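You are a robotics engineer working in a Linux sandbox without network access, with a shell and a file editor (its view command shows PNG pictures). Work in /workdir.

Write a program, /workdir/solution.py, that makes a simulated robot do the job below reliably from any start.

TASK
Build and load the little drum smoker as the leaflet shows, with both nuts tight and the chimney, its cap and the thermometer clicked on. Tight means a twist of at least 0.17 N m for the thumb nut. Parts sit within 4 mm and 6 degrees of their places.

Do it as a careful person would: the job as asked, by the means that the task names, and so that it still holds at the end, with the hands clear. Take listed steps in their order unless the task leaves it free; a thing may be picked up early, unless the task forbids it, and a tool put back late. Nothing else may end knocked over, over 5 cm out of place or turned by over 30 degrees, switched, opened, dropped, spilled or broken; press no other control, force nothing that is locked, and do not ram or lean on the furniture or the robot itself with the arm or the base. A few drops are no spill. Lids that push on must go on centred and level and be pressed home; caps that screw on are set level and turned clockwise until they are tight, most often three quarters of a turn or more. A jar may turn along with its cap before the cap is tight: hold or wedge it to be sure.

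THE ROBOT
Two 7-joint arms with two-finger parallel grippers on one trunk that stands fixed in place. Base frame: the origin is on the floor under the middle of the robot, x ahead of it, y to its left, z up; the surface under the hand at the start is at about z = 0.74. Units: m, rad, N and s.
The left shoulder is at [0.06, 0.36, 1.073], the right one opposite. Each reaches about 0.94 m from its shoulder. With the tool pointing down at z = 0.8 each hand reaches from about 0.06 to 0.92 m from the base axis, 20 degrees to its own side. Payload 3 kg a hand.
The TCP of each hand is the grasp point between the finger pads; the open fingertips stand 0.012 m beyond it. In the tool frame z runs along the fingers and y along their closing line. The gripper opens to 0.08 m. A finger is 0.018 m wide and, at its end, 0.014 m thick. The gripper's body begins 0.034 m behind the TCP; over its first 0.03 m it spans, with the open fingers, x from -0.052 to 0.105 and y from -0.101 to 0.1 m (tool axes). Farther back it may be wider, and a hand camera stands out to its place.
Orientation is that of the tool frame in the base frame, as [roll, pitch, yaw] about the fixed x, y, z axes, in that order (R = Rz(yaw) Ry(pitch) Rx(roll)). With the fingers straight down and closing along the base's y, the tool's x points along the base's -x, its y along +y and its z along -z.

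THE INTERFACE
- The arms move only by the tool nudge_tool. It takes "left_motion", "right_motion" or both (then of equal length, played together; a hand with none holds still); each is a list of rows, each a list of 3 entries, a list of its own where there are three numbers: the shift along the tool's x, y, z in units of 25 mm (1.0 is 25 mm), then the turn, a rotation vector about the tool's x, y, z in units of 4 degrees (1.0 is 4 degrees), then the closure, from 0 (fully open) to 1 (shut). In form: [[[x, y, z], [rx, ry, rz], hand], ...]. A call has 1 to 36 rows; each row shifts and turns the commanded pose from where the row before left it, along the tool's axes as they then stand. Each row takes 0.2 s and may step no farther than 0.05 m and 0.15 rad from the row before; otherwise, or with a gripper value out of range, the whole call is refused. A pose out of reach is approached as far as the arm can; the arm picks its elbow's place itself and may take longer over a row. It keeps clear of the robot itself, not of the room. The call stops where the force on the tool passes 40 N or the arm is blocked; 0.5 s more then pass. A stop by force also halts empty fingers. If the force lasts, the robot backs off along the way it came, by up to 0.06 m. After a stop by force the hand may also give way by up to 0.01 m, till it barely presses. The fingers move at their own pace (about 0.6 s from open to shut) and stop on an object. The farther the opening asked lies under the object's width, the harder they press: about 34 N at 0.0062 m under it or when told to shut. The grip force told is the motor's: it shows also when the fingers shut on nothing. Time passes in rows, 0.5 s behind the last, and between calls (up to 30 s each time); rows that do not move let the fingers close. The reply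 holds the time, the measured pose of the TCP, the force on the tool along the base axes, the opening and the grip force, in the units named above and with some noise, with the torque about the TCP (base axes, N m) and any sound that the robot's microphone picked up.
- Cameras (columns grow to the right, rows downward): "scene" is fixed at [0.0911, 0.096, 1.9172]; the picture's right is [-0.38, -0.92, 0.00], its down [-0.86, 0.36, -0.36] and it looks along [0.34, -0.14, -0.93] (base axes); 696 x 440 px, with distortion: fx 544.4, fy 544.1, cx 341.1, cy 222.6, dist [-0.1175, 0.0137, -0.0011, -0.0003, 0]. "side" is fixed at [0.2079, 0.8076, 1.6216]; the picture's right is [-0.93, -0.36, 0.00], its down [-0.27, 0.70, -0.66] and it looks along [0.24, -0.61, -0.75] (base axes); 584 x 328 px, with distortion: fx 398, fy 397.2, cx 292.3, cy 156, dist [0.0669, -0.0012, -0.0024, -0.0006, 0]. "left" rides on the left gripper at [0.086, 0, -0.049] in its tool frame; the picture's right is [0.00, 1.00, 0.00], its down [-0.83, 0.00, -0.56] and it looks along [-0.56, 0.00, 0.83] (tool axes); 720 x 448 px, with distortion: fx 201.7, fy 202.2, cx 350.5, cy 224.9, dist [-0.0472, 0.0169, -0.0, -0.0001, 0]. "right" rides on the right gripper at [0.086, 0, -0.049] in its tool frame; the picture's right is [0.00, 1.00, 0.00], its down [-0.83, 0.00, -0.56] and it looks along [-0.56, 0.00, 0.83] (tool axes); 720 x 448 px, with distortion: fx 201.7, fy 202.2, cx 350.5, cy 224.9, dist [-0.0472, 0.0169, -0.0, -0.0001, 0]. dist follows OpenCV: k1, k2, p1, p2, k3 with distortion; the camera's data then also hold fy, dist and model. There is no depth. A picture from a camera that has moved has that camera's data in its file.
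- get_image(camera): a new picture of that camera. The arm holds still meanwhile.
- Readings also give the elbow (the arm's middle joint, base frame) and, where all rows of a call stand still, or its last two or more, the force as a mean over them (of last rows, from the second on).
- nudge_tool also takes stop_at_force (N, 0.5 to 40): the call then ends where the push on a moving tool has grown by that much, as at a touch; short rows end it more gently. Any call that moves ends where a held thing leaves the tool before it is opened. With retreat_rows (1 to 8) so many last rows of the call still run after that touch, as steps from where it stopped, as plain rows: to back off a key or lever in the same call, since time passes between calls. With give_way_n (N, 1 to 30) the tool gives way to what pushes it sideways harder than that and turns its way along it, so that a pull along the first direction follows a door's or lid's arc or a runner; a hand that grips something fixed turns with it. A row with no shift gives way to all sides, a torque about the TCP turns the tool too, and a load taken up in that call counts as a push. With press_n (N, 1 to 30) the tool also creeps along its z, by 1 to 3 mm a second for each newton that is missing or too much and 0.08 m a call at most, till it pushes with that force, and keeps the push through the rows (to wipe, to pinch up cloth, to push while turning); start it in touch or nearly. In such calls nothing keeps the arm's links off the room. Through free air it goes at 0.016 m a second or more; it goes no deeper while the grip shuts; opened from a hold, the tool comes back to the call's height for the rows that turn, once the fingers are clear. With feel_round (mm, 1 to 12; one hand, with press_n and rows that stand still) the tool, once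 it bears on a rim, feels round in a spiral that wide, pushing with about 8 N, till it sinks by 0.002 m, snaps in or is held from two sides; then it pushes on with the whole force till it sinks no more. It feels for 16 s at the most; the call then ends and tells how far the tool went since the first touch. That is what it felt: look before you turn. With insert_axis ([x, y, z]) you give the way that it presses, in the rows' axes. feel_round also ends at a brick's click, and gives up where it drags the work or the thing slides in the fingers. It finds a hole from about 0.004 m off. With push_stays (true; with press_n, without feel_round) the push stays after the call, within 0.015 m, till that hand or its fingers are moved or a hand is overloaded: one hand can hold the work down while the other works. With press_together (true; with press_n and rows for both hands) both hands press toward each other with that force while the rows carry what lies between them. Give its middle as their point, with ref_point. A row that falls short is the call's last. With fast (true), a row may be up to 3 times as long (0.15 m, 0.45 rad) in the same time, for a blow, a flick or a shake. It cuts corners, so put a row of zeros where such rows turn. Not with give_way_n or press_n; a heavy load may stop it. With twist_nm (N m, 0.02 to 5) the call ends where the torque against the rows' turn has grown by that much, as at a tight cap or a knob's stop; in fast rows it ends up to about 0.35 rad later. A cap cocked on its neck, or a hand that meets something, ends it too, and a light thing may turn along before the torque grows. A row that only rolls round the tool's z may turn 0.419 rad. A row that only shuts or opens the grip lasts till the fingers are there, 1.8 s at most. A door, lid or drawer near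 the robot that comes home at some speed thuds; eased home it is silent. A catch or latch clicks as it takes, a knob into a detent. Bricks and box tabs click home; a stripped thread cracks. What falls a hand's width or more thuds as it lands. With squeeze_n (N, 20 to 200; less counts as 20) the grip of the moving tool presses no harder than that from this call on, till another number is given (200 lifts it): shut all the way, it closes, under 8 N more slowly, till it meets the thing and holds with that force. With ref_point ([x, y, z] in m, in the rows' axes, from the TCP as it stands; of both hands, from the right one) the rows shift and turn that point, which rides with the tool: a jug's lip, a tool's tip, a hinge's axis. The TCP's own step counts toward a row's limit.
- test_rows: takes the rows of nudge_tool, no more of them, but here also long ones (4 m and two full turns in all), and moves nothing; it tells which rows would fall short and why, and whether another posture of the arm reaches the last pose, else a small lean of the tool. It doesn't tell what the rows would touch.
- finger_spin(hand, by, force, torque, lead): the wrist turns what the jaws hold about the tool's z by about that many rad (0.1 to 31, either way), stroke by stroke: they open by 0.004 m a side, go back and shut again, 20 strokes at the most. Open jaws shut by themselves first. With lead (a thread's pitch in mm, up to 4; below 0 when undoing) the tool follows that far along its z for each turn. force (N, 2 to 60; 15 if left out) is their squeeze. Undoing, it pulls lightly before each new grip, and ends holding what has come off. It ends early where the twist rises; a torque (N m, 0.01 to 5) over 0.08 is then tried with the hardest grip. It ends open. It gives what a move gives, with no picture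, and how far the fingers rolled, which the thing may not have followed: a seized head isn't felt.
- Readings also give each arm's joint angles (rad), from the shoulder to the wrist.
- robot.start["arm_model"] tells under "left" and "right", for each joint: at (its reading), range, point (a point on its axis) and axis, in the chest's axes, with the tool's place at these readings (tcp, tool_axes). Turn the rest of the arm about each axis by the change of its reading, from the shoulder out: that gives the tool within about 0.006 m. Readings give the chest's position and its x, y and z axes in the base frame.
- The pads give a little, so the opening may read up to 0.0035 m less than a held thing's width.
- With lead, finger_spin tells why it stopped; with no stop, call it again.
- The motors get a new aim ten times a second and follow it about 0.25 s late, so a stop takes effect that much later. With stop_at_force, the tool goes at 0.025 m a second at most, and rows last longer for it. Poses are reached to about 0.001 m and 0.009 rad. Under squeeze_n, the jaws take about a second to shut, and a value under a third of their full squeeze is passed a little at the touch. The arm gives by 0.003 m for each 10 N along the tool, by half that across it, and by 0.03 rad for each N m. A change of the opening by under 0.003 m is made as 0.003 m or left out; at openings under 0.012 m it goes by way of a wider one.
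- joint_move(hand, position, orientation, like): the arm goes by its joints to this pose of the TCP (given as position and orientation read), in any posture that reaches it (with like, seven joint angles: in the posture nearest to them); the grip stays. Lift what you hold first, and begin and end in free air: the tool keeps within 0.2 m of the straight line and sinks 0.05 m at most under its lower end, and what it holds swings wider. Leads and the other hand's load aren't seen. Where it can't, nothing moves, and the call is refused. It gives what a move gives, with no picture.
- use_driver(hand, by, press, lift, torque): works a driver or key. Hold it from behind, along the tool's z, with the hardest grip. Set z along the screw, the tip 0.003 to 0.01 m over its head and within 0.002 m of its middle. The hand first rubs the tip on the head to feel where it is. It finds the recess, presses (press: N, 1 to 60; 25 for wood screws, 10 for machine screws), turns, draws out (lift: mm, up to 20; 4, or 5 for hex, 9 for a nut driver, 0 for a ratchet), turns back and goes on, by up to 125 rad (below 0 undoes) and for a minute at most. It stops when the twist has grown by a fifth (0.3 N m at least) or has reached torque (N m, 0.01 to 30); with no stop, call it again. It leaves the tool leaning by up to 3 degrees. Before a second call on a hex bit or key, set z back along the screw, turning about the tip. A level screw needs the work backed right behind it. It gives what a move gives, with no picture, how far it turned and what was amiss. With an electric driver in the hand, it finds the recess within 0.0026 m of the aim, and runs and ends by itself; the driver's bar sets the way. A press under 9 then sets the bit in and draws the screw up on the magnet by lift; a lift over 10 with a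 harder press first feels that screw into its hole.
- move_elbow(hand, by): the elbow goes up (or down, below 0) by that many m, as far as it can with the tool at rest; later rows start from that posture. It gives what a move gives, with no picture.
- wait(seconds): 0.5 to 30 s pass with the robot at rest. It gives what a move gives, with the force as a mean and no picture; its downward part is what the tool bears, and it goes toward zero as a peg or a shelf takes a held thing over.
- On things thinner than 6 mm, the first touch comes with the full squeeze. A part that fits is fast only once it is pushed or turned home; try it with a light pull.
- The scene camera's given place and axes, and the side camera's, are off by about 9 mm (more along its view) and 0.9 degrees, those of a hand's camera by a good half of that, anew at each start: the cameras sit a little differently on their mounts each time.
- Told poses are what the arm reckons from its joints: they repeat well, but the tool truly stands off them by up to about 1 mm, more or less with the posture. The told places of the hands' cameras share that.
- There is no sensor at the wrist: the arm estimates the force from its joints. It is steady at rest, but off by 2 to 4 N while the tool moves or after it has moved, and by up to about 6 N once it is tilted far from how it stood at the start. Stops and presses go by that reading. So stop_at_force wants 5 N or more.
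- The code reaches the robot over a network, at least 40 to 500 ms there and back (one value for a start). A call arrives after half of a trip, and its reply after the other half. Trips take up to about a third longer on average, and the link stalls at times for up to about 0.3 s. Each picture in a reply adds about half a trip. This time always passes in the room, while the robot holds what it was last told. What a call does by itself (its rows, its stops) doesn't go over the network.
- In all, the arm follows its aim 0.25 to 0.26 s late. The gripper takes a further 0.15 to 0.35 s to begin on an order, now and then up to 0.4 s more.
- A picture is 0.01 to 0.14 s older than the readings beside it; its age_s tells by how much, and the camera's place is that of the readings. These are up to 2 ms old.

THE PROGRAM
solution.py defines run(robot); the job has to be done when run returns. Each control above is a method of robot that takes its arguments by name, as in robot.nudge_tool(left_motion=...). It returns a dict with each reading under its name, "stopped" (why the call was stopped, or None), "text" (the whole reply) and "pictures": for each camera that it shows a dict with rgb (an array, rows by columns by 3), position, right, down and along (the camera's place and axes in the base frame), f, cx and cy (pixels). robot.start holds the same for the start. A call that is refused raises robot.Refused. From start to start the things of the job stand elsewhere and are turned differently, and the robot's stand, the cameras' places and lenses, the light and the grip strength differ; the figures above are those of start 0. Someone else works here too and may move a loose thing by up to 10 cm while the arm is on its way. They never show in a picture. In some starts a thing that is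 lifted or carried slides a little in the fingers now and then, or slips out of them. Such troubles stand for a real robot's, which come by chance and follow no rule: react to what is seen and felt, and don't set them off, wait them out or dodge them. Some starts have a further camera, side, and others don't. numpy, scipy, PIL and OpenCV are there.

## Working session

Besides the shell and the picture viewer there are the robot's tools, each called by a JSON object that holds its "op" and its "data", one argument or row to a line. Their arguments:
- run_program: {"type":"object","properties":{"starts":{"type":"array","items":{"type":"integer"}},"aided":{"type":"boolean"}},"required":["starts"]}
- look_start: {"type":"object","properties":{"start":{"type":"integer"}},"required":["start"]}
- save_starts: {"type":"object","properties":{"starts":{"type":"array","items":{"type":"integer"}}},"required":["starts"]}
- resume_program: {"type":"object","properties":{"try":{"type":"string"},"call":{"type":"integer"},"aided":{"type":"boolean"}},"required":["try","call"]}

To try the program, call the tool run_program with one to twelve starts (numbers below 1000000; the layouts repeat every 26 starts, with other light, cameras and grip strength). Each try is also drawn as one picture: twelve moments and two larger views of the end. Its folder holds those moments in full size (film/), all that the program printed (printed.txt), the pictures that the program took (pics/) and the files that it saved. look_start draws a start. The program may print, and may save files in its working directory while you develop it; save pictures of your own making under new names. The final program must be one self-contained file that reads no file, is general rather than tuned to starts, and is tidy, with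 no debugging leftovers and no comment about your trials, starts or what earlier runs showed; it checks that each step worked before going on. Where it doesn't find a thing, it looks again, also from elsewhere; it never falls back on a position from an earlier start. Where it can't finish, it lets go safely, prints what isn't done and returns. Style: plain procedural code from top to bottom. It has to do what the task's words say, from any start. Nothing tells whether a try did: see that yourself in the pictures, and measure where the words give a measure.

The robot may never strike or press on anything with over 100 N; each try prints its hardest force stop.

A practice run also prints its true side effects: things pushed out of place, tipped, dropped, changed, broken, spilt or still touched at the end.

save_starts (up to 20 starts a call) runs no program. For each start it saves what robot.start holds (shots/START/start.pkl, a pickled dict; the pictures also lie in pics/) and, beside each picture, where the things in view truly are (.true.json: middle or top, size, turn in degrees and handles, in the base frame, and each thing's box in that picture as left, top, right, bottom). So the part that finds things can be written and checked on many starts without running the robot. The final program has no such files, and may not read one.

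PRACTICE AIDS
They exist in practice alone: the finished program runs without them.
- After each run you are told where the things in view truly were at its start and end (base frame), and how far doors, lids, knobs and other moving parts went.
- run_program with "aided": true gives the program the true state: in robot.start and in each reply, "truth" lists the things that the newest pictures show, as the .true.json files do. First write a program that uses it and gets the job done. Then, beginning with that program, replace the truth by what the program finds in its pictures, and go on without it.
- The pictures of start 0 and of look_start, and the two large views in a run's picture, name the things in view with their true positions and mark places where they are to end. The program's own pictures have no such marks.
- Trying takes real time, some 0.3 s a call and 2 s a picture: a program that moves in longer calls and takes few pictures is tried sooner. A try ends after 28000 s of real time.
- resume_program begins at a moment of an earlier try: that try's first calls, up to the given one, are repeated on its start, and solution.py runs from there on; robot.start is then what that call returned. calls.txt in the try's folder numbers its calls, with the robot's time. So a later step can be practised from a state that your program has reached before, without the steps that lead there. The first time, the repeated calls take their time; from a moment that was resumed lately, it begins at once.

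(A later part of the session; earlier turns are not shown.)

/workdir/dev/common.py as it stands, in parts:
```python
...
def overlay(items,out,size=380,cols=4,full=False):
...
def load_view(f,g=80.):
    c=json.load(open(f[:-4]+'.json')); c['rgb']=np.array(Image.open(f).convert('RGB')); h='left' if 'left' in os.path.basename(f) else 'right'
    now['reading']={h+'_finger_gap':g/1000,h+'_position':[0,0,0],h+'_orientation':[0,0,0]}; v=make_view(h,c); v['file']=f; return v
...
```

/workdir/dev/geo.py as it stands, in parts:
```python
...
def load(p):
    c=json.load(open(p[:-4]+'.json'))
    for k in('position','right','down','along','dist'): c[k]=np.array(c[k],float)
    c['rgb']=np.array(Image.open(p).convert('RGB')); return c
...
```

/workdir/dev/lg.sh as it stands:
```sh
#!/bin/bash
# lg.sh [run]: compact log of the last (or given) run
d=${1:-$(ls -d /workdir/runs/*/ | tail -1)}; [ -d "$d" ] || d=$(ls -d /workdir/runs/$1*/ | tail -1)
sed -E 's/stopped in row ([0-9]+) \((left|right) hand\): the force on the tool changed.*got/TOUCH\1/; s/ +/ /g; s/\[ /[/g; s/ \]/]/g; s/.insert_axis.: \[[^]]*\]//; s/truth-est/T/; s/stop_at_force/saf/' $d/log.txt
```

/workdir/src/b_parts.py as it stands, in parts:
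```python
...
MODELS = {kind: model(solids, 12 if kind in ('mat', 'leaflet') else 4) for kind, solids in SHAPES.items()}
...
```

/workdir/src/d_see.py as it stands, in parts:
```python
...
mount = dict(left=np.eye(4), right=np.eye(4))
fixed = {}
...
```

```bash
cd /workdir; dev/lg.sh | cut -c1-260
```

```text
== 0 survey 
1 t3 l nudge 8 [400.5 521.2 1099.9] y-0 l0.0 F [0. 1.9 -0.4] Mz0.03 gap 80.0/0 q3 -0.2 
2 t7 r nudge 8 [551.4 52.1 942.1] y0 l0.2 F [-0.3 -0.6 0.8] Mz-0.04 gap 80.0/0 q3 0.3 
3 pic right
4 t10 r nudge 8 [573.2 51.4 961.7] y-60 l0.3 F [-0.5 0.9 -0.3] Mz-0.12 gap 80.0/0 q3 0.1 
5 pic right
6 t15 r nudge 18 [621.6 -27.1 942.7] y80 l0.4 F [-1. -0.4 -1.2] Mz-0.01 gap 80.0/0 q3 0.5 
7 pic right
8 t19 r nudge 11 [642.1 -58.7 982.2] y-0 l20.3 F [-0.2 0.2 -1.2] Mz-0.06 gap 80.0/0 q3 0.3 
9 pic right
10 t21 r nudge 4 [642.4 -218.4 981.9] y0 l19.8 F [-0.6 0.2 -1.4] Mz0.03 gap 80.0/0 q3 0.2 
11 pic right
12 t24 r nudge 4 [621.9 -367.5 981.8] y30 l20.1 F [0.4 -1.2 -0.9] Mz-0.05 gap 80.0/0 q3 0.1 
13 pic right
14 t27 r nudge 5 [431.9 -367.7 982.5] y-0 l19.6 F [-0.7 0.6 -0.5] Mz0.17 gap 80.0/0 q3 0.1 
15 pic right
16 t29 r nudge 4 [431.7 -208.2 981.7] y0 l20.4 F [0.2 -0.1 -0.4] Mz0.05 gap 80.0/0 q3 0.3 
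17 pic right
18 t31 r nudge 4 [432.1 -47.7 983.] y0 l20.1 F [-0.4 -0.4 -0.4] Mz0.03 gap 80.0/0 q3 0.4 
19 pic right
20 t35 r nudge 11 [399.8 -522.5 1100.2] y-0 l0.5 F [0. 0.1 -0.4] Mz-0.09 gap 80.0/0 q3 -0.2 
21 t39 l nudge 12 [551.2 53.5 942.] y-0 l0.0 F [1.3 0.7 -0.5] Mz0.05 gap 80.0/0 q3 0.3 
22 pic left
23 t42 l nudge 8 [572. 52.1 962.4] y60 l0.1 F [-0.1 0.5 -1.6] Mz-0.01 gap 80.0/0 q3 0.2 
24 pic left
25 t48 l nudge 18 [622. 131.3 942.7] y-80 l0.2 F [1.1 0.7 0.3] Mz0.03 gap 80.0/0 q3 0.4 
26 pic left
27 t52 l nudge 11 [641.2 161.6 980.7] y-0 l20.1 F [0.3 -0.6 -0.2] Mz-0.06 gap 80.0/0 q3 0.2 
28 pic left
29 t54 l nudge 4 [643. 321.8 983.2] y-0 l20.1 F [0.9 0.5 -0.2] Mz0.11 gap 80.0/0 q3 0.1 
30 pic left
31 t57 l nudge 4 [621.7 471.9 982.] y-30 l20.1 F [0.6 -0.6 0.7] Mz0.15 gap 80.0/0 q3 0.1 
32 pic left
33 t60 l nudge 5 [432.9 471.9 981.1] y0 l19.8 F [0.9 0.1 -1.] Mz0.05 gap 80.0/0 q3 -0.0 
34 pic left
35 t63 l nudge 4 [431. 313.5 982.] y0 l20.1 F [1.1 -0.5 0.4] Mz-0.01 gap 80.0/0 q3 0.2 
36 pic left
37 t65 l nudge 4 [431.6 152.1 981.7] y0 l20.1 F [1.1 0.6 0.5] Mz0.13 gap 80.0/0 q3 0.3 
38 pic left
39 t70 l nudge 9 [402. 520.9 1099.4] y-0 l0.4 F [1.6 0.4 -0.6] Mz0.01 gap 80.0/0 q3 -0.1 
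[616.1 55.3 751.6] {'left': array([4.5, 0.1, 2.6, -0.3, 0.4, 0.1]), 'right': array([3.7, -1.5, -7.6, -0.2, 0. , 0.3])}
 base [0. 0. 0.] l0.2 y-89.9 s0.00 
 rack [-205. -19.9 0.6] l0.3 y-90.0 s0.45 
 block [-205.1 -189.9 0.5] l0.2 y-89.5 s0.64 
 leaflet [16.5 155.8 -6.3] l30.1 y-92.8 s0.74 
 hanger [-205.1 -79.7 99.4] l0.2 y0.0 s0.70 T[0.5 -0.3 -1.] tilt 0 yaw 0.0
 hanger [-204.4 -39.8 99.5] l0.3 y-0.5 s0.68 T[0.6 0.2 -0.9] tilt 0 yaw 0.0
 hanger [-204.6 0.2 98.9] l0.3 y-0.3 s0.66 T[0.6 0.1 -0.3] tilt 0 yaw 0.0
 hanger [-204.5 40.2 99.1] l0.2 y-0.2 s0.63 T[0.7 0.1 -0.3] tilt 0 yaw 0.0
 drum [-401.2 -111.8 0.4] l0.3 y176.4 s0.77 T[0.9 -0.2 -0.3] tilt 0 yaw -4.0
 lid [368.5 90.1 -0.5] l0.6 y-146.0 s0.63 T[0.1 0. 1.2] tilt 0 yaw -146.0
 basket [361.9 -179.1 -0.4] l0.3 y3.1 s0.66 T[0.6 -0.2 -0.3] tilt 0 yaw 93.0
 rod [-65. -205.6 14.] l90.0 y-89.8 s0.70 T[0.6 -0.1 0.8] tilt 9 yaw -90.0
 rod [-65.8 -150.5 15.7] l90.0 y-89.8 s0.62 T[0.4 -0.9 -0.8] tilt 9 yaw -90.0
 briquette [195.9 -226.9 -0.3] l0.0 y-90.0 s0.92 T[0.6 -0.2 -0.3] tilt 0 yaw -10.0
 briquette [220.1 -66.1 0.] l0.0 y-90.0 s0.92 T[0.7 -0.1 -0.1] tilt 0 yaw -143.0
 briquette [193.9 48.1 0.7] l0.0 y-90.0 s0.90 T[0.6 -0.5 -0.4] tilt 0 yaw -124.0
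 briquette [194.1 108.1 0.9] l0.6 y-90.0 s0.72 T[0.7 -0.4 -0.4] tilt 0 yaw -84.0
 nut [59.8 -145. -0.9] l0.0 y-90.0 s0.81 T[0.8 -0.3 0.5] tilt 0 yaw -90.0
 nut [54.6 -244.1 -0.7] l0.6 y-90.0 s0.69 T[1. -0.4 -0.] tilt 0 yaw 140.0
 cap [129.9 -131.9 -0.2] l0.0 y-90.0 s0.85 
 chunk [258.1 -161. -0.] l0.0 y-90.0 s0.89 T[0.6 -0.1 -0.3] tilt 0 yaw -74.0
 chimney [276.5 -254.6 13.8] l90.0 y-120.5 s0.66 
 thermometer [-242.1 -157.8 -0.3] l0.0 y-90.0 s0.86 
 rests [-65. -205.6 -0.7] l0.0 y-89.9 s0.00 
 rests [-65.8 -150.5 -0.5] l0.0 y-89.9 s0.00 
## saved 00 at call 39 real 123 cpu 51
== 1 install basket
 plan basket [361.9 -179.1 -0.4] l0.3 y3.1 s0.66 T[0.6 -0.2 -0.3] tilt 0 yaw 93.0 right [0. 0. 17.] pitch 0 cpu 0.4
41 t104 r nudge 12 {'fast': True} [363.1 -180.1 75.4] y48 l0.3 F [-0.7 0. -0.9] Mz-0.05 gap 48.0/0 q3 0.0 
42 pic right
 take [0.8 0.1 0.2 -0.1 -0.1 -0.] basket [361.9 -178.3 -0.2] l0.3 y3.1 s0.73 T[-0.3 -0.3 -0.5] tilt 0 yaw 93.0
43 t108 r nudge 13 {'saf': 9} [362.4 -177.5 17.2] y48 l0.4 F [-0.6 0.9 -0.9] Mz0.11 gap 48.0/0 q3 0.0 
44 t110 r nudge 1 [362.5 -177.5 17.3] y48 l0.4 F [-0.8 -0.3 0.9] Mz0.10 gap 36.4/34 q3 0.0 
45 t114 r nudge 14 [-0.8 -1. 102.1] y45 l0.3 F [0.4 -0.6 -2.8] Mz-0.09 gap 36.4/34 q3 0.2 
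46 pic right
 measure_load [-0.3 0.1 -0.1 0. -0.1 0.] basket [-0.5 -1.2 84.9] l0.2 y-0.1 s0.68 T[-0.2 -0.9 0.1] tilt 0 yaw 90.0
 follow [0.5 0.3 0.5 -0. 0. -0.1] base [-0.3 0.5 0.5] l0.2 y-90.1 s0.64 
47 t116 r nudge 2 [1. 0.2 95.4] y45 l0.5 F [-0.2 0.2 -2.1] Mz0.08 gap 36.4/34 q3 0.2 
48 t120 r nudge 11 {'saf': 6} [-0.4 0.9 46.5] y45 l0.5 F [-1. -0.2 -2.2] Mz0.10 gap 36.4/34 q3 0.2 TOUCH11 
 lowered 0.5
49 t122 r nudge 6 [-0.3 -0.3 111.5] y45 l0.4 F [0.1 -0.4 -0.8] Mz-0.12 gap 44.5/0 q3 0.2 
50 pic right
 confirm [0.4 0.8 0.3 -0.2 0. 0.1] basket [-1.2 0.8 28.8] l0.3 y-90.0 s0.69 T[0.9 -0.5 -0.8] tilt 0 yaw 90.0
## saved 01 at call 50 real 171 cpu 52
== 2 install chunk
 plan chunk [258.1 -161. -0.] l0.0 y-90.0 s0.89 T[0.6 -0.1 -0.3] tilt 0 yaw -74.0 right [0. 0. 29.] pitch 0 cpu 4.8
52 t131 r nudge 10 {'fast': True} [257.5 -161.6 88.9] y60 l0.1 F [0. -0.5 -0.5] Mz0.05 gap 40.5/0 q3 0.2 
53 pic right
 take [0.2 0.1 0.1 -0. 0. -0.] chunk [258. -160.7 0.] l0.1 y60.0 s0.87 T[0.3 -0.2 -0.3] tilt 0 yaw -74.0
54 t136 r nudge 14 {'saf': 9} [257.7 -160.3 29.] y60 l0.1 F [-0.3 -0.7 -0.1] Mz0.11 gap 40.5/0 q3 0.1 
55 t137 r nudge 1 [257.7 -160.5 28.8] y60 l0.1 F [-0.4 -0.7 -0.1] Mz0.12 gap 27.0/34 q3 0.1 
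56 t141 r nudge 12 [-2.3 -0.1 82.9] y60 l0.1 F [0.2 0.2 0.2] Mz0.03 gap 27.0/34 q3 0.3 
57 pic right
 measure_load [-0.1 -0. -0.2 0.1 -0.1 -0.] chunk [-1.4 0.2 54.] l0.1 y60.0 s0.79 T[0.5 0.2 -0.8] tilt 0 yaw -74.0
 follow [0.2 -0.2 0.3 -0. -0. -0.] basket [-1. 1. 28.8] l0.2 y-90.0 s0.65 T[0.8 -0.3 -0.8] tilt 0 yaw 90.0
58 t143 r nudge 2 [-0.5 0.8 73.5] y60 l0.2 F [0.1 0.3 -0.2] Mz0.12 gap 27.0/34 q3 0.2 
59 t146 r nudge 7 {'saf': 6} [-1.5 1.5 60.] y60 l0.2 F [0.3 -0.4 0.4] Mz0.09 gap 27.0/34 q3 0.2 TOUCH7 
 lowered -0.4
60 t148 r nudge 6 [-1.4 1.8 125.1] y60 l0.6 F [-0.8 0.7 -0.8] Mz-0.14 gap 36.0/0 q3 0.3 
61 pic right
 confirm [-0.2 0.1 0. -0.1 -0.1 0.] chunk [-1.1 0.8 31.8] l0.1 y-90.0 s0.66 T[0.9 0.5 -0.6] tilt 0 yaw -74.0
## saved 02 at call 61 real 206 cpu 58
== 3 install briquette
 plan briquette [193.9 48.1 0.7] l0.0 y-90.0 s0.90 T[0.6 -0.5 -0.4] tilt 0 yaw -124.0 right [0. 0. 27.] pitch 0 cpu 7.2
63 t160 r nudge 10 {'fast': True} [193.9 48. 87.2] y135 l0.1 F [0.2 1. -0.5] Mz0.02 gap 43.9/0 q3 0.4 
64 pic right
 take [0.1 0. -0.1 0. 0. 0.] briquette [193.9 48.2 0.6] l0.0 y135.0 s0.87 T[0.5 -0.5 -0.3] tilt 0 yaw -124.0
65 t164 r nudge 13 {'saf': 9} [193. 48.5 28.4] y135 l0.1 F [-0.3 0.2 -1.3] Mz0.10 gap 43.9/0 q3 0.4 
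66 t166 r nudge 1 [193.3 48.6 27.6] y135 l0.1 F [-0.2 0.3 -1.3] Mz0.09 gap 32.3/34 q3 0.4 
67 t169 r nudge 12 [41. -0.2 91.7] y91 l0.3 F [0.3 -0.1 -0.4] Mz-0.01 gap 32.3/34 q3 0.4 
68 pic right
 measure_load [-0.1 0.1 0. 0. -0.1 0.] briquette [41.7 0.8 63.9] l0.3 y90.1 s0.64 T[0.9 -0.6 -0.7] tilt 0 yaw -170.0
 follow [0.7 0.4 -0.1 -0. -0. -0.1] basket [-1.3 1.7 28.6] l0.2 y-90.2 s0.66 T[0.1 -0.7 -0.7] tilt 0 yaw 90.0
69 t171 r nudge 2 [40.4 2.2 82.3] y90 l0.4 F [1.1 0.7 -0.2] Mz0.09 gap 32.3/34 q3 0.3 
70 t174 r nudge 10 {'saf': 6} [41. 1.9 58.2] y90 l0.5 F [0.3 -0.1 0.1] Mz0.20 gap 32.3/34 q3 0.3 TOUCH10 
 lowered -0.5
71 t177 r nudge 6 [41.4 1.4 123.] y90 l0.5 F [1. -0.8 -0.4] Mz-0.08 gap 40.4/0 q3 0.4 
72 pic right
 confirm [-0.3 0.1 0.1 -0. -0.1 0.] briquette [40.5 1.2 31.7] l0.1 y-90.2 s0.75 T[0.5 0.2 -0.6] tilt 0 yaw -170.0
## saved 03 at call 72 real 248 cpu 66
== 4 install briquette
 plan briquette [194.1 108.1 0.9] l0.6 y-90.0 s0.72 T[0.7 -0.4 -0.4] tilt 0 yaw -84.0 right [0. 0. 27.] pitch 0 cpu 6.9
74 t188 r nudge 10 {'fast': True} [193.3 108.4 88.3] y15 l0.7 F [0.2 -0.7 -0.9] Mz-0.06 gap 44.2/0 q3 0.1 
75 pic right
 take [0.2 -0. 0.2 0.1 0.1 -0.] briquette [194.2 108.3 1.1] l0.5 y15.0 s0.75 T[0.5 -0.4 -0.6] tilt 0 yaw -84.0
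76 t192 r nudge 14 {'saf': 9} [193.7 108. 27.7] y15 l0.7 F [0.9 0.2 -0.2] Mz0.12 gap 44.2/0 q3 0.1 
77 t194 r nudge 1 [193.7 108. 27.8] y15 l0.7 F [1.1 0.3 -0.2] Mz0.12 gap 32.3/34 q3 0.1 
78 t197 r nudge 9 [-1.4 43.6 89.9] y-0 l0.6 F [0.6 0.9 -2.1] Mz-0.01 gap 32.1/34 q3 0.1 
79 pic right
 measure_load [-0.1 0.2 -0.2 -0. -0.1 0.] briquette [-1.3 43.8 63.5] l0.4 y-0.1 s0.51 T[0.9 -0.6 -0.2] tilt 1 yaw -99.0
 follow [-0.7 -0.2 0.2 -0. -0. 0.4] basket [-1.2 1. 28.9] l0.2 y-89.8 s0.74 T[0.8 -0.5 -0.9] tilt 0 yaw 90.0
80 t199 r nudge 2 [-1.1 43.4 82.9] y-0 l0.6 F [0.1 0.3 -2.4] Mz0.15 gap 32.1/34 q3 0.1 
81 t202 r nudge 10 {'saf': 6} [-0.9 42.6 58.7] y0 l0.6 F [-0.1 -0.4 -0.7] Mz0.11 gap 32.1/34 q3 0.1 TOUCH10 
 lowered 0.4
82 t205 r nudge 6 [-0.6 41.6 123.3] y0 l0.6 F [-0.5 1. -2.] Mz-0.18 gap 40.0/0 q3 0.1 
83 pic right
 confirm [-0.1 -0.1 0. -0. -0.1 0.] briquette [-1.2 42.9 31.9] l0.1 y-89.8 s0.55 T[0.9 -0.6 -0.6] tilt 0 yaw -98.0
## saved 04 at call 83 real 292 cpu 73
== 5 install briquette
 plan briquette [220.1 -66.1 0.] l0.0 y-90.0 s0.92 T[0.7 -0.1 -0.1] tilt 0 yaw -143.0 right [0. 0. 27.] pitch 0 cpu 6.7
85 t216 r nudge 10 {'fast': True} [220.6 -66.3 87.8] y75 l0.1 F [-0.1 -0.7 -1.4] Mz-0.05 gap 44.1/0 q3 0.3 
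86 pic right
 take [0.4 0.2 0.2 -0. 0.1 -0.] briquette [219.9 -65.7 0.2] l0.1 y75.0 s0.87 T[0.3 -0.3 -0.3] tilt 0 yaw -143.0
87 t220 r nudge 14 {'saf': 9} [219.6 -65. 26.8] y75 l0.1 F [-0.8 -0.2 -0.5] Mz0.19 gap 44.1/0 q3 0.2 
88 t222 r nudge 1 [219.2 -65.3 27.2] y75 l0.3 F [-0.7 0.1 -0.7] Mz0.08 gap 32.5/34 q3 0.2 
89 t226 r nudge 11 [-44.3 0.4 89.5] y90 l0.3 F [0. -1. -1.7] Mz0.08 gap 32.5/34 q3 0.3 
90 pic right
 measure_load [-0.2 0. -0.2 0. -0. -0.] briquette [-43. 0.2 63.2] l0.3 y90.0 s0.56 T[0.5 -0.4 -0.] tilt 0 yaw -128.0
 follow [-0.4 0.3 -0.1 -0. -0. 0.1] basket [-1.5 0.6 28.8] l0.2 y-89.7 s0.73 T[1.1 -0.9 -0.9] tilt 0 yaw 90.0
91 t228 r nudge 2 [-44.4 0.4 82.7] y91 l0.3 F [-1.1 -0.5 -1.] Mz0.16 gap 32.5/34 q3 0.3 
92 t231 r nudge 10 {'saf': 6} [-44.5 0.7 58.9] y90 l0.7 F [-1.4 0.3 -0.9] Mz0.08 gap 32.5/34 q3 0.3 TOUCH10 
 lowered 0.3
93 t233 r nudge 6 [-44.3 0.1 123.5] y90 l0.7 F [-1.3 -0.9 -1.] Mz-0.02 gap 40.5/0 q3 0.3 
94 pic right
 confirm [0.2 0.2 0.2 -0.1 0.1 0.] briquette [-43.7 0.6 32.] l0.2 y-89.7 s0.56 T[1.1 -0.1 -0.8] tilt 0 yaw -128.0
## saved 05 at call 94 real 342 cpu 81
== 6 install briquette
 plan briquette [195.9 -226.9 -0.3] l0.0 y-90.0 s0.92 T[0.6 -0.2 -0.3] tilt 0 yaw -10.0 right [0. 0. 27.] pitch 0 cpu 7.0
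96 t245 r nudge 10 {'fast': True} [196.4 -226.8 86.7] y75 l0.3 F [-1.1 -0.3 0.5] Mz0.08 gap 43.5/0 q3 0.4 
97 pic right
 take [0.4 0.1 0. 0. 0.1 -0.] briquette [195.8 -226.6 -0.3] l0.1 y75.0 s0.91 T[0.2 -0.3 -0.4] tilt 0 yaw -10.0
98 t249 r nudge 13 {'saf': 9} [195.7 -226.5 26.8] y75 l0.3 F [-0.7 -0.4 -0.2] Mz0.05 gap 43.5/0 q3 0.2 
99 t251 r nudge 1 [195.8 -226.5 26.6] y75 l0.3 F [-0.7 -0.4 -0.1] Mz0.06 gap 31.6/34 q3 0.2 
100 t255 r nudge 14 [-1.8 -40.6 89.9] y0 l0.1 F [0.1 -1. -0.8] Mz0.03 gap 31.6/34 q3 0.2 
101 pic right
 measure_load [-0. 0.1 -0.1 -0. -0. -0.] briquette [-1.1 -41.3 63.2] l0.5 y0.3 s0.45 T[0.9 -0.5 -1.2] tilt 0 yaw -85.0
 follow [0.9 -0.7 -0.1 0. -0. -0.1] basket [-0.8 1.5 28.7] l0.2 y-89.9 s0.71 T[0.2 -0.1 -0.8] tilt 0 yaw 90.0
102 t257 r nudge 2 [-0.1 -41.2 81.9] y0 l0.2 F [0.2 -0.3 -1.5] Mz0.06 gap 31.6/34 q3 0.2 
103 t260 r nudge 10 {'saf': 6} [-0.6 -39.8 58.4] y-0 l0.2 F [-2.2 -1.5 3.] Mz0.16 gap 31.6/34 q3 0.2 
 lowered -0.1
104 t263 r nudge 6 [-0.6 -40.5 121.8] y-0 l0.2 F [-0.3 2.1 -0.3] Mz-0.05 gap 39.6/0 q3 0.2 
105 pic right
 confirm [0.2 0.1 0.1 -0. 0.1 -0.] briquette [-0.8 -40.3 31.9] l0.3 y-89.9 s0.47 T[1. -0.1 -0.8] tilt 0 yaw -86.0
## saved 06 at call 105 real 393 cpu 88
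== 7 install drum
106 t268 r nudge 17 {'fast': True} [577.6 -217.7 346.7] y-0 l0.1 F [-0.1 0.4 -0.3] Mz-0.04 gap 39.6/0 q3 -0.3 
 plan drum [-401.2 -111.8 0.4] l0.3 y176.4 s0.77 T[0.9 -0.2 -0.3] tilt 0 yaw -4.0 left [0. 73.8 106.] pitch 0 cpu 0.4
108 t273 l nudge 9 {'fast': True} [-476.2 -108.3 166.1] y-4 l0.3 F [1.2 -0.7 0.2] Mz-0.06 gap 14.5/0 q3 -0.1 
109 pic left
 take [0. 0. 0.2 -0.3 -0.2 0.1] drum [-401.2 -111.7 0.6] l0.1 y-3.5 s0.70 T[1.1 -0.5 -0.4] tilt 0 yaw -4.0
110 t277 l nudge 13 {'saf': 9} [-474.9 -108.1 106.9] y-4 l0.2 F [1.3 -0.3 0.9] Mz-0.02 gap 14.5/0 q3 -0.1 
111 t279 l nudge 1 [-474.9 -107.9 107.1] y-4 l0.2 F [1.7 -0.4 0.7] Mz-0.05 gap 2.2/35 q3 -0.1 
112 t283 l nudge 19 [-0.4 78.1 208.4] y-90 l0.5 F [2. 0.7 -4.3] Mz0.05 gap 2.4/34 q3 0.3 
113 pic left
 measure_load [0. 0.2 1.2 0.1 -0.2 0.1] drum [0.3 3.5 101.1] l0.5 y-90.0 s0.60 T[0.8 -0.5 0.4] tilt 0 yaw -90.0
 follow [-2.8 -1.1 -0.1 -0. -0. -0.4] base [1.1 -1.6 0.7] l0.2 y-90.4 s0.61 
114 t286 l nudge 2 [1.1 71. 202.5] y-90 l0.9 F [1.4 0.5 -3.9] Mz0.03 gap 2.4/34 q3 0.3 
115 t288 l nudge 10 {'saf': 6} [0.5 72.4 178.4] y-90 l0.5 F [0.9 0.9 -0.6] Mz0.13 gap 2.2/34 q3 0.2 
 lowered -0.9
116 t291 l nudge 6 [1.6 70.1 241.5] y-90 l0.2 F [2.8 0.4 -2.] Mz0.07 gap 10.3/0 q3 0.3 
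117 pic left
 confirm [0.4 0. -0.5 0. 0.2 -0.1] drum [1. -1.2 70.9] l0.4 y-90.5 s0.65 T[1.5 -0.3 -0.4] tilt 0 yaw -90.0
## saved 07 at call 117 real 442 cpu 90
== 8 install nut
 plan nut [59.8 -145. -0.9] l0.0 y-90.0 s0.81 T[0.8 -0.3 0.5] tilt 0 yaw -90.0 left [-4. 0. 21.5] pitch 15 cpu 4.2
119 t300 l nudge 11 {'fast': True} [56.7 -149.3 80.8] y-30 l14.8 F [2.2 1.6 0.] Mz-0.15 gap 36.3/0 q3 0.1 
120 pic left
 take [0.1 -0.4 0.3 0.1 0. 0.] nut [60.2 -144.9 -0.5] l0.1 y-30.0 s0.71 T[0.7 0.1 0.2] tilt 0 yaw -90.0
121 t304 l nudge 13 {'saf': 9} [58.5 -147.8 21.5] y-30 l14.8 F [1.3 1.4 0.6] Mz-0.02 gap 36.3/0 q3 -0.0 
122 t306 l nudge 1 [58.4 -147.9 21.5] y-30 l14.8 F [0.9 0.9 0.5] Mz0.00 gap 23.8/34 q3 -0.0 
123 t310 l nudge 17 [-118.1 -0.2 123.9] y-90 l14.9 F [1.6 0.8 -0.2] Mz0.02 gap 23.8/34 q3 0.2 
124 pic left
 measure_load [0.3 0. -1.5 -0. -0.3 0.] nut [-115.1 -0.7 103.] l0.3 y-90.7 s0.28 T[0.4 -0.5 -0.9] tilt 0 yaw -151.0
 follow [0.2 0. -0.1 -0. 0. -0.2] drum [1. -1. 71.3] l0.2 y-90.7 s0.61 T[1.5 -0.4 -0.8] tilt 0 yaw -90.0
125 t313 l nudge 2 [-118.3 0.3 114.] y-91 l14.9 F [1.7 0.3 -0.6] Mz-0.03 gap 23.8/35 q3 0.2 
126 t315 l nudge 6 {'saf': 6} [-118.1 0.4 108.5] y-90 l14.2 F [0.5 1. 0.4] Mz0.02 gap 23.8/34 q3 0.2 TOUCH5 
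127 t316 l nudge 4 {'saf': 7} [-118.1 0.4 108.4] y-90 l14.2 F [0.2 1.5 0.2] Mz-0.02 gap 23.8/33 q3 0.2 TOUCH3 
128 t318 l nudge 2 [-117.6 0.8 122.2] y-90 l14.7 F [-0.1 1.1 -0.7] Mz0.01 gap 23.8/34 q3 0.2 
129 pic left
 measure_load [-3.6 0. 3.1 -0.1 8.9 0.] nut [-109.6 1.1 98.2] l9.1 y-90.3 s0.30 T[0.5 5.8 3.1] tilt 1 yaw -150.0
 follow [0.4 -0.4 0.2 0. -0. 0.] drum [1.4 -0.6 71.4] l0.2 y-90.7 s0.64 T[1.1 0.1 -1.] tilt 0 yaw -90.0
130 t320 l nudge 2 [-125.7 0.9 116.7] y-91 l23.7 F [1. -1.2 0.4] Mz0.00 gap 23.8/34 q3 0.3 
131 t322 l nudge 6 {'saf': 6} [-126.1 1.5 108.4] y-90 l24.0 F [0. -0.4 1.] Mz0.00 gap 23.8/34 q3 0.3 TOUCH6 
132 t327 l nudge 5 {'press_n': 8, 'feel_round': 4} [-122. -0.1 101.3] y-90 l24.0 F [0.7 -0.9 1.6] Mz0.07 gap 23.8/34 q3 0.3 stopped in row 5 (left hand): it sank and bears again, or is held from two sides; the commanded pose is now the measured one {'the left 
133 t328 l nudge 1 {'saf': 7} [-122. -0.1 101.3] y-90 l24.0 F [0.1 -0.8 1.8] Mz0.08 gap 23.8/34 q3 0.3 
 lowered -2.2
134 t330 l nudge 6 [-121.7 -0.3 166.7] y-90 l23.8 F [-0.4 2.6 -0.9] Mz0.13 gap 32.9/0 q3 0.3 
135 pic left
 confirm [-1.6 2. 0.4 -0.2 0.6 0.] nut [-116.6 -0.7 81.3] l0.8 y-90.7 s0.39 T[1.3 -1. -1.2] tilt 0 yaw -148.0
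## saved 08 at call 135 real 522 cpu 95
== 9 install nut
136 t338 l nudge 13 {'fast': True} [-466.5 -217.2 346.7] y-0 l0.1 F [-0.1 1.4 -0.5] Mz-0.02 gap 32.9/0 q3 0.1 
 plan nut [54.6 -244.1 -0.7] l0.6 y-90.0 s0.69 T[1. -0.4 -0.] tilt 0 yaw 140.0 right [-4. 0. 21.5] pitch 15 cpu 3.2
138 t342 r nudge 16 {'fast': True} [59.3 -244.9 80.2] y90 l15.3 F [0.2 -1.1 -0.8] Mz0.16 gap 36.6/0 q3 0.1 
139 pic right
 take [0.3 0.1 0.1 -0.1 0.1 0.] nut [54.5 -243.8 -0.5] l0.5 y90.0 s0.55 T[0.7 -0.5 -0.2] tilt 0 yaw 140.0
140 t347 r nudge 13 {'saf': 9} [58.2 -243.5 20.9] y90 l15.3 F [-0.2 -0.8 -0.2] Mz0.24 gap 36.6/0 q3 0.2 
141 t348 r nudge 1 [58.2 -243.8 21.1] y90 l15.3 F [-0.5 -0.6 0.1] Mz0.23 gap 23.8/34 q3 0.2 
142 t352 r nudge 13 [121.9 -2.6 125.2] y89 l15.1 F [-1.3 0. 0.2] Mz0.08 gap 23.8/34 q3 -0.2 
143 pic right
 measure_load [0. -0.1 -0. -0. 0. 0.] nut [118.1 -2.3 103.5] l0.2 y89.0 s0.32 T[-0.3 -1.2 -0.4] tilt 1 yaw 139.0
 follow [1.9 0.3 0.1 -0. -0. 0.2] drum [1.1 1.3 71.6] l0.2 y-90.5 s0.72 T[-0.8 -0.2 -1.1] tilt 0 yaw -90.0
144 t354 r nudge 2 [121.9 -0.1 115.6] y90 l15.0 F [-1.2 -0.4 -0.5] Mz0.15 gap 23.8/34 q3 -0.2 
145 t356 r nudge 6 {'saf': 6} [119.4 0. 102.1] y90 l15.0 F [-1.9 0.4 -0.1] Mz0.17 gap 23.8/34 q3 -0.1 TOUCH6 
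 lowered -0.7
146 t359 r nudge 6 [119.6 -0.7 166.7] y90 l14.8 F [-1. 0. -0.1] Mz-0.04 gap 32.9/0 q3 -0.2 
147 pic right
 confirm [-0.1 0.1 0.2 -0.1 -0. 0.] nut [117. 0.1 81.3] l0.2 y-90.5 s0.54 T[0.4 0.6 -1.2] tilt 0 yaw 141.0
## saved 09 at call 147 real 570 cpu 99
== 10 tighten 
148 t363 l nudge 14 {'fast': True} [-121.4 3.2 135.3] y-91 l14.4 F [0.4 -0.6 0.2] Mz-0.01 gap 36.7/0 q3 0.3 
149 pic left
 follow [-1.7 1.5 0.1 0. -0. 0.1] drum [-0.4 -0.3 71.7] l0.2 y-90.3 s0.64 T[0.8 -1.8 -1.2] tilt 0 yaw -90.0
150 t367 l nudge 10 {'saf': 9} [-123.2 0.6 100.2] y-90 l14.6 F [0.4 -0.2 1.6] Mz0.02 gap 36.7/0 q3 0.3 
151 t370 r nudge 6 {'fast': True} [121.2 -1.8 135.1] y90 l14.3 F [-0.4 -0.1 0.7] Mz0.09 gap 36.7/0 q3 -0.1 
152 pic right
 follow [1.2 -2.1 -0.1 -0. 0. -0.2] drum [1.7 0.9 71.6] l0.2 y-90.5 s0.70 T[-0.4 0.3 -1.1] tilt 0 yaw -90.0
153 t373 r nudge 10 {'saf': 9} [124.3 -0. 100.4] y90 l14.6 F [-0.6 -0.3 0.4] Mz0.21 gap 36.7/0 q3 -0.1 
 hold [-6. 0. 25.5] 36
 hold [-6. 0. 25.5] 36
154 t385 l nudge 36 {'fast': True} [-120.5 3.3 100.9] y-126 l14.6 F [0.2 -3.4 1.3] Mz0.03 gap 23.8/34 q3 0.4 
154 t385 r nudge 36 {'fast': True} [122.9 -4.3 100.6] y53 l14.4 F [-1.5 -0.3 -0.3] Mz0.02 gap 23.8/34 q3 -0.3 
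155 t397 l nudge 36 {'fast': True} [-121.5 3.6 100.9] y-126 l14.6 F [0.9 -3.2 1.4] Mz0.06 gap 23.8/34 q3 0.5 
155 t397 r nudge 36 {'fast': True} [121.9 -2.8 100.5] y54 l14.2 F [-1.4 -0.5 -0.9] Mz0.06 gap 23.8/34 q3 -0.3 
156 t408 l nudge 36 {'fast': True} [-122. 3.6 101.2] y-126 l14.8 F [-0.4 0.7 1.6] Mz0.10 gap 23.8/35 q3 0.5 
156 t408 r nudge 36 {'fast': True} [123.8 -3.7 102.] y53 l14.5 F [-3.5 -0.2 0.9] Mz0.11 gap 23.8/34 q3 -0.3 
157 t419 l nudge 36 {'fast': True} [-120.5 3.6 100.2] y-127 l14.7 F [1.5 -4.4 1.] Mz0.06 gap 23.8/34 q3 0.5 
157 t419 r nudge 36 {'fast': True} [121. -3. 101.2] y53 l14.6 F [-0.4 4.2 0.2] Mz0.03 gap 23.8/34 q3 -0.3 
158 t431 l nudge 36 {'fast': True} [-121.6 3.7 100.8] y-126 l14.7 F [1.5 -1.2 0.9] Mz0.06 gap 23.8/34 q3 0.5 
158 t431 r nudge 36 {'fast': True} [123.7 -3.5 100.6] y54 l14.3 F [-0.7 3. -0.4] Mz0.06 gap 23.8/34 q3 -0.3 
159 t442 l nudge 36 {'fast': True} [-121.9 3.1 101.] y-126 l14.5 F [-2.6 -0.1 2.] Mz0.00 gap 23.8/34 q3 0.5 
159 t442 r nudge 36 {'fast': True} [123.2 -3.6 101.1] y53 l14.3 F [-2.5 -0.9 -0.3] Mz0.00 gap 23.8/34 q3 -0.3 
160 t453 l nudge 36 {'fast': True} [-121. 3.2 101.2] y-126 l14.7 F [-1.4 -1.5 1.2] Mz-0.09 gap 23.7/34 q3 0.5 
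160 t453 r nudge 36 {'fast': True} [122.1 -3.7 100.9] y54 l14.2 F [-4.9 -1.3 0.8] Mz0.09 gap 23.8/34 q3 -0.3 
161 t465 l nudge 36 {'fast': True} [-125.4 1. 102.6] y-78 l15.0 F [-2.2 3. 4.1] Mz-0.15 gap 23.7/34 q3 0.4 stopped in row 36 (right hand): the held thing left the tool; the commanded pose is now the measured one 
161 t465 r nudge 36 {'fast': True} [128.6 4. 100.2] y102 l14.1 F [0.2 -0.5 -1.2] Mz0.03 gap 0.0/24 q3 -0.1 stopped in row 36 (right hand): the held thing left the tool; the commanded pose is now the measured one 
!! Trying again: a hand was stopped at its nut.
162 t467 l nudge 4 [-124.8 1.1 146.4] y-78 l15.0 F [1.1 0.7 0.4] Mz0.03 gap 36.6/0 q3 0.4 
163 t470 r nudge 4 [130.3 4.1 145.4] y102 l14.1 F [-0.5 0.1 -0.8] Mz-0.05 gap 37.0/0 q3 -0.1 
164 t472 l nudge 6 {'fast': True} [-120.3 1.7 135.1] y-90 l14.2 F [0.2 0.8 0.4] Mz0.06 gap 36.6/0 q3 0.4 
165 pic left
 follow [-0.2 8.5 -0.1 -0. -0. 0.1] drum [-6.8 0.7 71.5] l0.2 y-90.4 s0.32 T[-3.2 2.9 -1.1] tilt 0 yaw -92.0
166 t474 l nudge 11 {'saf': 9} [-123.4 3. 134.] y-90 l14.8 F [1.1 4.1 -0.1] Mz-0.03 gap 36.6/0 q3 0.4 TOUCH4 
!! Trying again: the fingers met something beside a nut.
167 t476 l nudge 4 [-122.1 1.6 179.2] y-91 l14.6 F [1.9 1.3 0.1] Mz-0.03 gap 36.6/0 q3 0.4 
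168 t478 r nudge 4 [130.1 4. 189.6] y102 l14.2 F [-0.5 1. 0.2] Mz0.05 gap 37.0/0 q3 -0.1 
169 t480 l nudge 6 {'fast': True} [-128.8 1.9 134.6] y-90 l14.4 F [1.2 1.4 0.1] Mz-0.06 gap 36.6/0 q3 0.4 
170 pic left
 follow [-0.3 5.8 0. 0. -0. -0.3] drum [-12.5 0.4 71.6] l0.2 y-90.8 s0.45 T[-2.8 -2.9 -1.1] tilt 0 yaw -92.0
171 t484 l nudge 10 {'saf': 9} [-133.9 1.7 100.1] y-91 l14.5 F [1.3 0.8 1.] Mz0.06 gap 36.6/0 q3 0.4 
172 t486 r nudge 6 {'fast': True} [110. -1.7 135.] y89 l14.2 F [0.6 -0.8 -1.1] Mz0.20 gap 37.0/0 q3 -0.1 
173 pic right
 follow [-5.7 -2.1 0.1 0. 0. -0.4] drum [-10.5 -5.4 71.6] l0.2 y-91.1 s0.46 T[2.9 -0.8 -1.2] tilt 0 yaw -92.0
174 t490 r nudge 10 {'saf': 9} [110.4 -8. 100.3] y89 l14.8 F [-0.1 0.5 -0.8] Mz0.13 gap 37.0/0 q3 -0.1 
 hold [-6. 0. 25.5] 36
 hold [-6. 0. 25.5] 36
175 t502 l nudge 36 {'fast': True} [-133.2 4.9 100.2] y-127 l14.5 F [-0.3 0.5 0.8] Mz0.09 gap 0.0/27 q3 0.5 
175 t502 r nudge 36 {'fast': True} [110.3 -10.1 103.9] y54 l14.2 F [2.6 -1.9 5.] Mz0.27 gap 22.9/34 q3 -0.2 
!! Trying again: the jaws missed a nut.
176 t504 l nudge 4 [-133.4 4.7 144.8] y-127 l14.5 F [1.9 1. 1.3] Mz-0.06 gap 37.0/0 q3 0.5 
177 t507 r nudge 4 [111.1 -11. 145.5] y53 l14.2 F [-0.2 -0.6 -0.3] Mz-0.05 gap 36.7/0 q3 -0.3 
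!! Stopped because the nuts did not come tight. Not done: nuts, rods, sausages, lid, thermometer, chimney, cap.
178 t511 l nudge 15 {'fast': True} [-467.1 -217.2 347.8] y0 l0.1 F [-0.7 1.3 0.8] Mz-0.03 gap 37.0/0 q3 0.4 
179 t514 r nudge 15 {'fast': True} [576.4 -218.5 348.1] y-0 l0.4 F [-0.8 -0.2 -1.3] Mz0.12 gap 36.7/0 q3 -0.6 
real 1229 cpu 102
```

View /workdir/runs/026_start0/film.png

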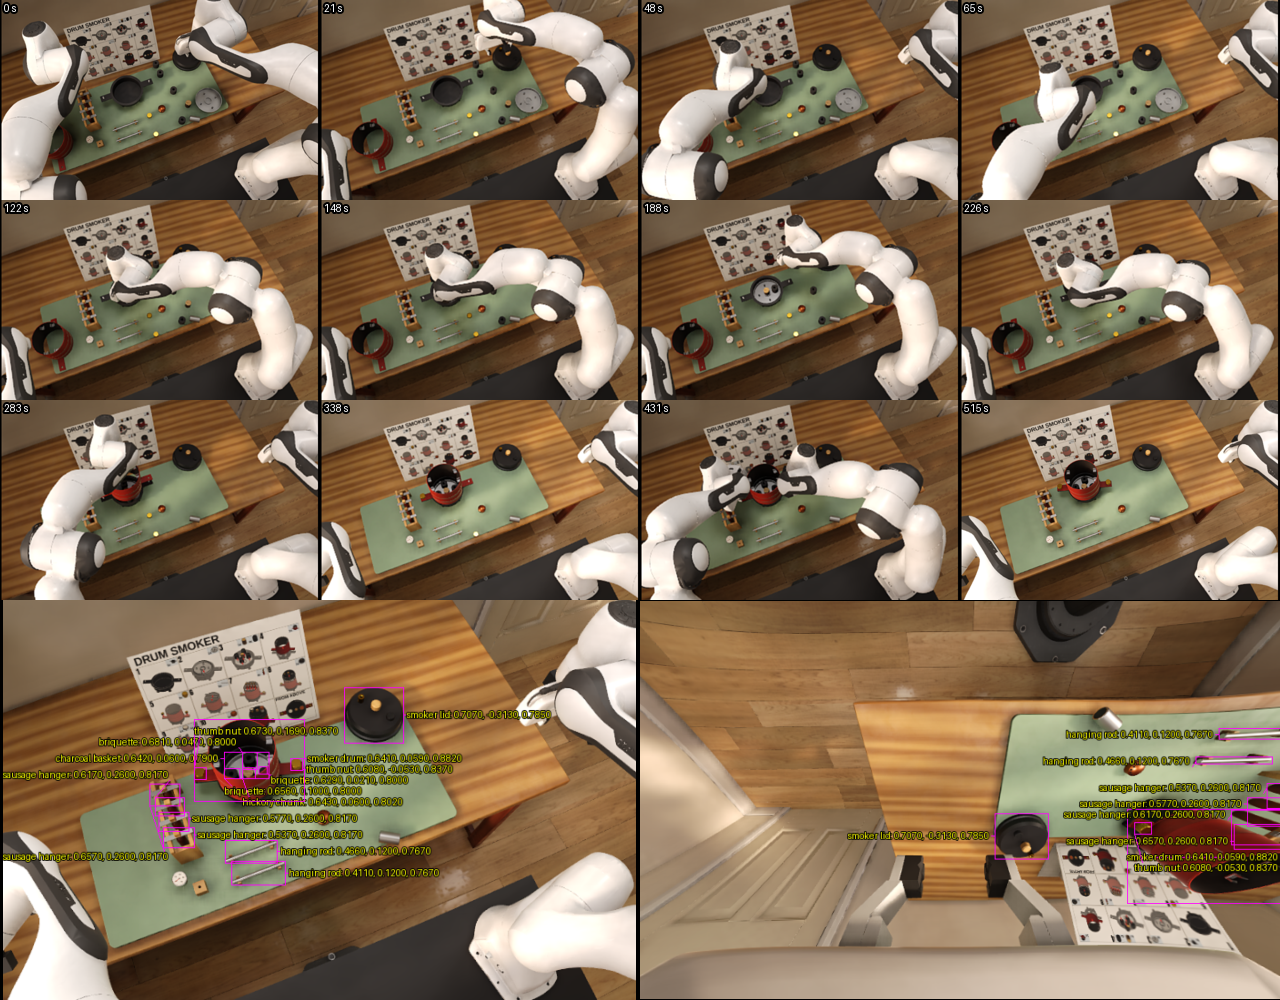

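```bash
cd /workdir; cat dev/mont.py; ls runs/026_start0/pics | tail -24; ls runs/026_start0/film; sed -n 150,165p runs/026_start0/calls.txt; grep -n "^132" runs/026_start0/log.txt
```

```text
import sys
from PIL import Image, ImageDraw
# usage: mont.py out cols scale crop(l,t,r,b|-) rot files...
out,cols,sc,crop,rot=sys.argv[1],int(sys.argv[2]),float(sys.argv[3]),sys.argv[4],int(sys.argv[5])
ims=[]
for f in sys.argv[6:]:
    im=Image.open(f).convert('RGB')
    if crop!='-': im=im.crop(tuple(map(int,crop.split(','))))
    if rot: im=im.rotate(rot,expand=True)
    im=im.resize((int(im.width*sc),int(im.height*sc)),Image.LANCZOS)
    ImageDraw.Draw(im).text((3,3),f.split('/')[-1],fill=(255,255,0)); ims.append(im)
w=max(i.width for i in ims);h=max(i.height for i in ims)
W=Image.new('RGB',(w*cols,h*((len(ims)+cols-1)//cols)))
for i,im in enumerate(ims): W.paste(im,((i%cols)*w,(i//cols)*h))
W.save(out)
149_left.json
149_left.png
153_left.json
153_left.png
159_left.json
159_left.png
165_left.json
165_left.png
170_right.json
170_right.png
174_right.json
174_right.png
179_right.json
179_right.png
181_left.json
181_left.png
184_right.json
184_right.png
201_left.json
201_left.png
206_left.json
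206_left.png
209_right.json
209_right.png
00_0s.png
01_21s.png
02_48s.png
03_65s.png
04_122s.png
05_148s.png
06_188s.png
07_226s.png
08_283s.png
09_338s.png
10_431s.png
11_515s.png
150 367.2 s nudge_tool
151 369.5 s nudge_tool
152 369.9 s get_image
153 373.1 s nudge_tool
154 384.8 s nudge_tool
155 396.8 s nudge_tool
156 407.9 s nudge_tool
157 419.2 s nudge_tool
158 430.8 s nudge_tool
159 441.8 s nudge_tool
160 453.1 s nudge_tool
161 464.6 s nudge_tool
162 467.4 s nudge_tool
163 469.5 s nudge_tool
164 471.6 s nudge_tool
165 472.0 s get_image
215:132 t327 l nudge 5 {'press_n': 8, 'feel_round': 4} [-122.    -0.1  101.3] y-90 l24.0 F [ 0.7 -0.9  1.6] Mz0.07 gap 23.8/34 q3 0.3 stopped in row 5 (left hand): it sank and bears again, or is held from two sides; the commanded pose is now the measured one {'the left tool went since the first touch': [-0.0015, -0.0041, -0.0067]}
```

```bash
cd /workdir/dev; cat >> common.py <<'EOF'
def load_tracks(run):
    d=glob.glob(f'/workdir/runs/{run}*')[0]; out=[]; f=open(d+'/tracks.pkl','rb')
    pics=sorted(p for p in glob.glob(d+'/pics/*.png') if not os.path.basename(p).startswith('000') and ('left' in p or 'right' in p))
    fat=lambda x:{**MODELS[x['kind']],**x} if isinstance(x,dict) else x
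    st=pickle.load(open(sorted(glob.glob(d+'/state_*.pkl'))[0],'rb'))[0] if glob.glob(d+'/state_*.pkl') else None
    if st: fixed.update({k:fat(v) for k,v in st['fixed'].items()})
    while True:
        try: who,part,others,shifts,leeway,guesses,margin,vs,m,res=pickle.load(f)
        except EOFError: return out
        out.append(dict(who=who,part=fat(part),others=[fat(o) for o in others],shifts=shifts,leeway=leeway,guesses=[fat(g) for g in guesses],margin=margin,mount=m,res=fat(res),vs=[(pics[n-1],g,T,h) for n,g,T,h in vs]))
def views_for(t):
    mount.update(t['mount']); return [dict(load_view(f,g),tool=T) for f,g,T,h in t['vs']]
EOF
cat > v1.py <<'EOF'
exec(open("/workdir/dev/common.py").read())
ts=[t for t in load_tracks('026') if t['part']['kind']=='nut' and t['who']!='take']
it=[]
for t in ts:
    v=views_for(t)[0]; it.append((v,[t['part']],t['who']+' prior')); it.append((v,[t['res']],'%.2f'%t['res']['support']))
overlay(it,'/workdir/v/a.png',380,4)
EOF
python v1.py
```

```text
(no output)
```

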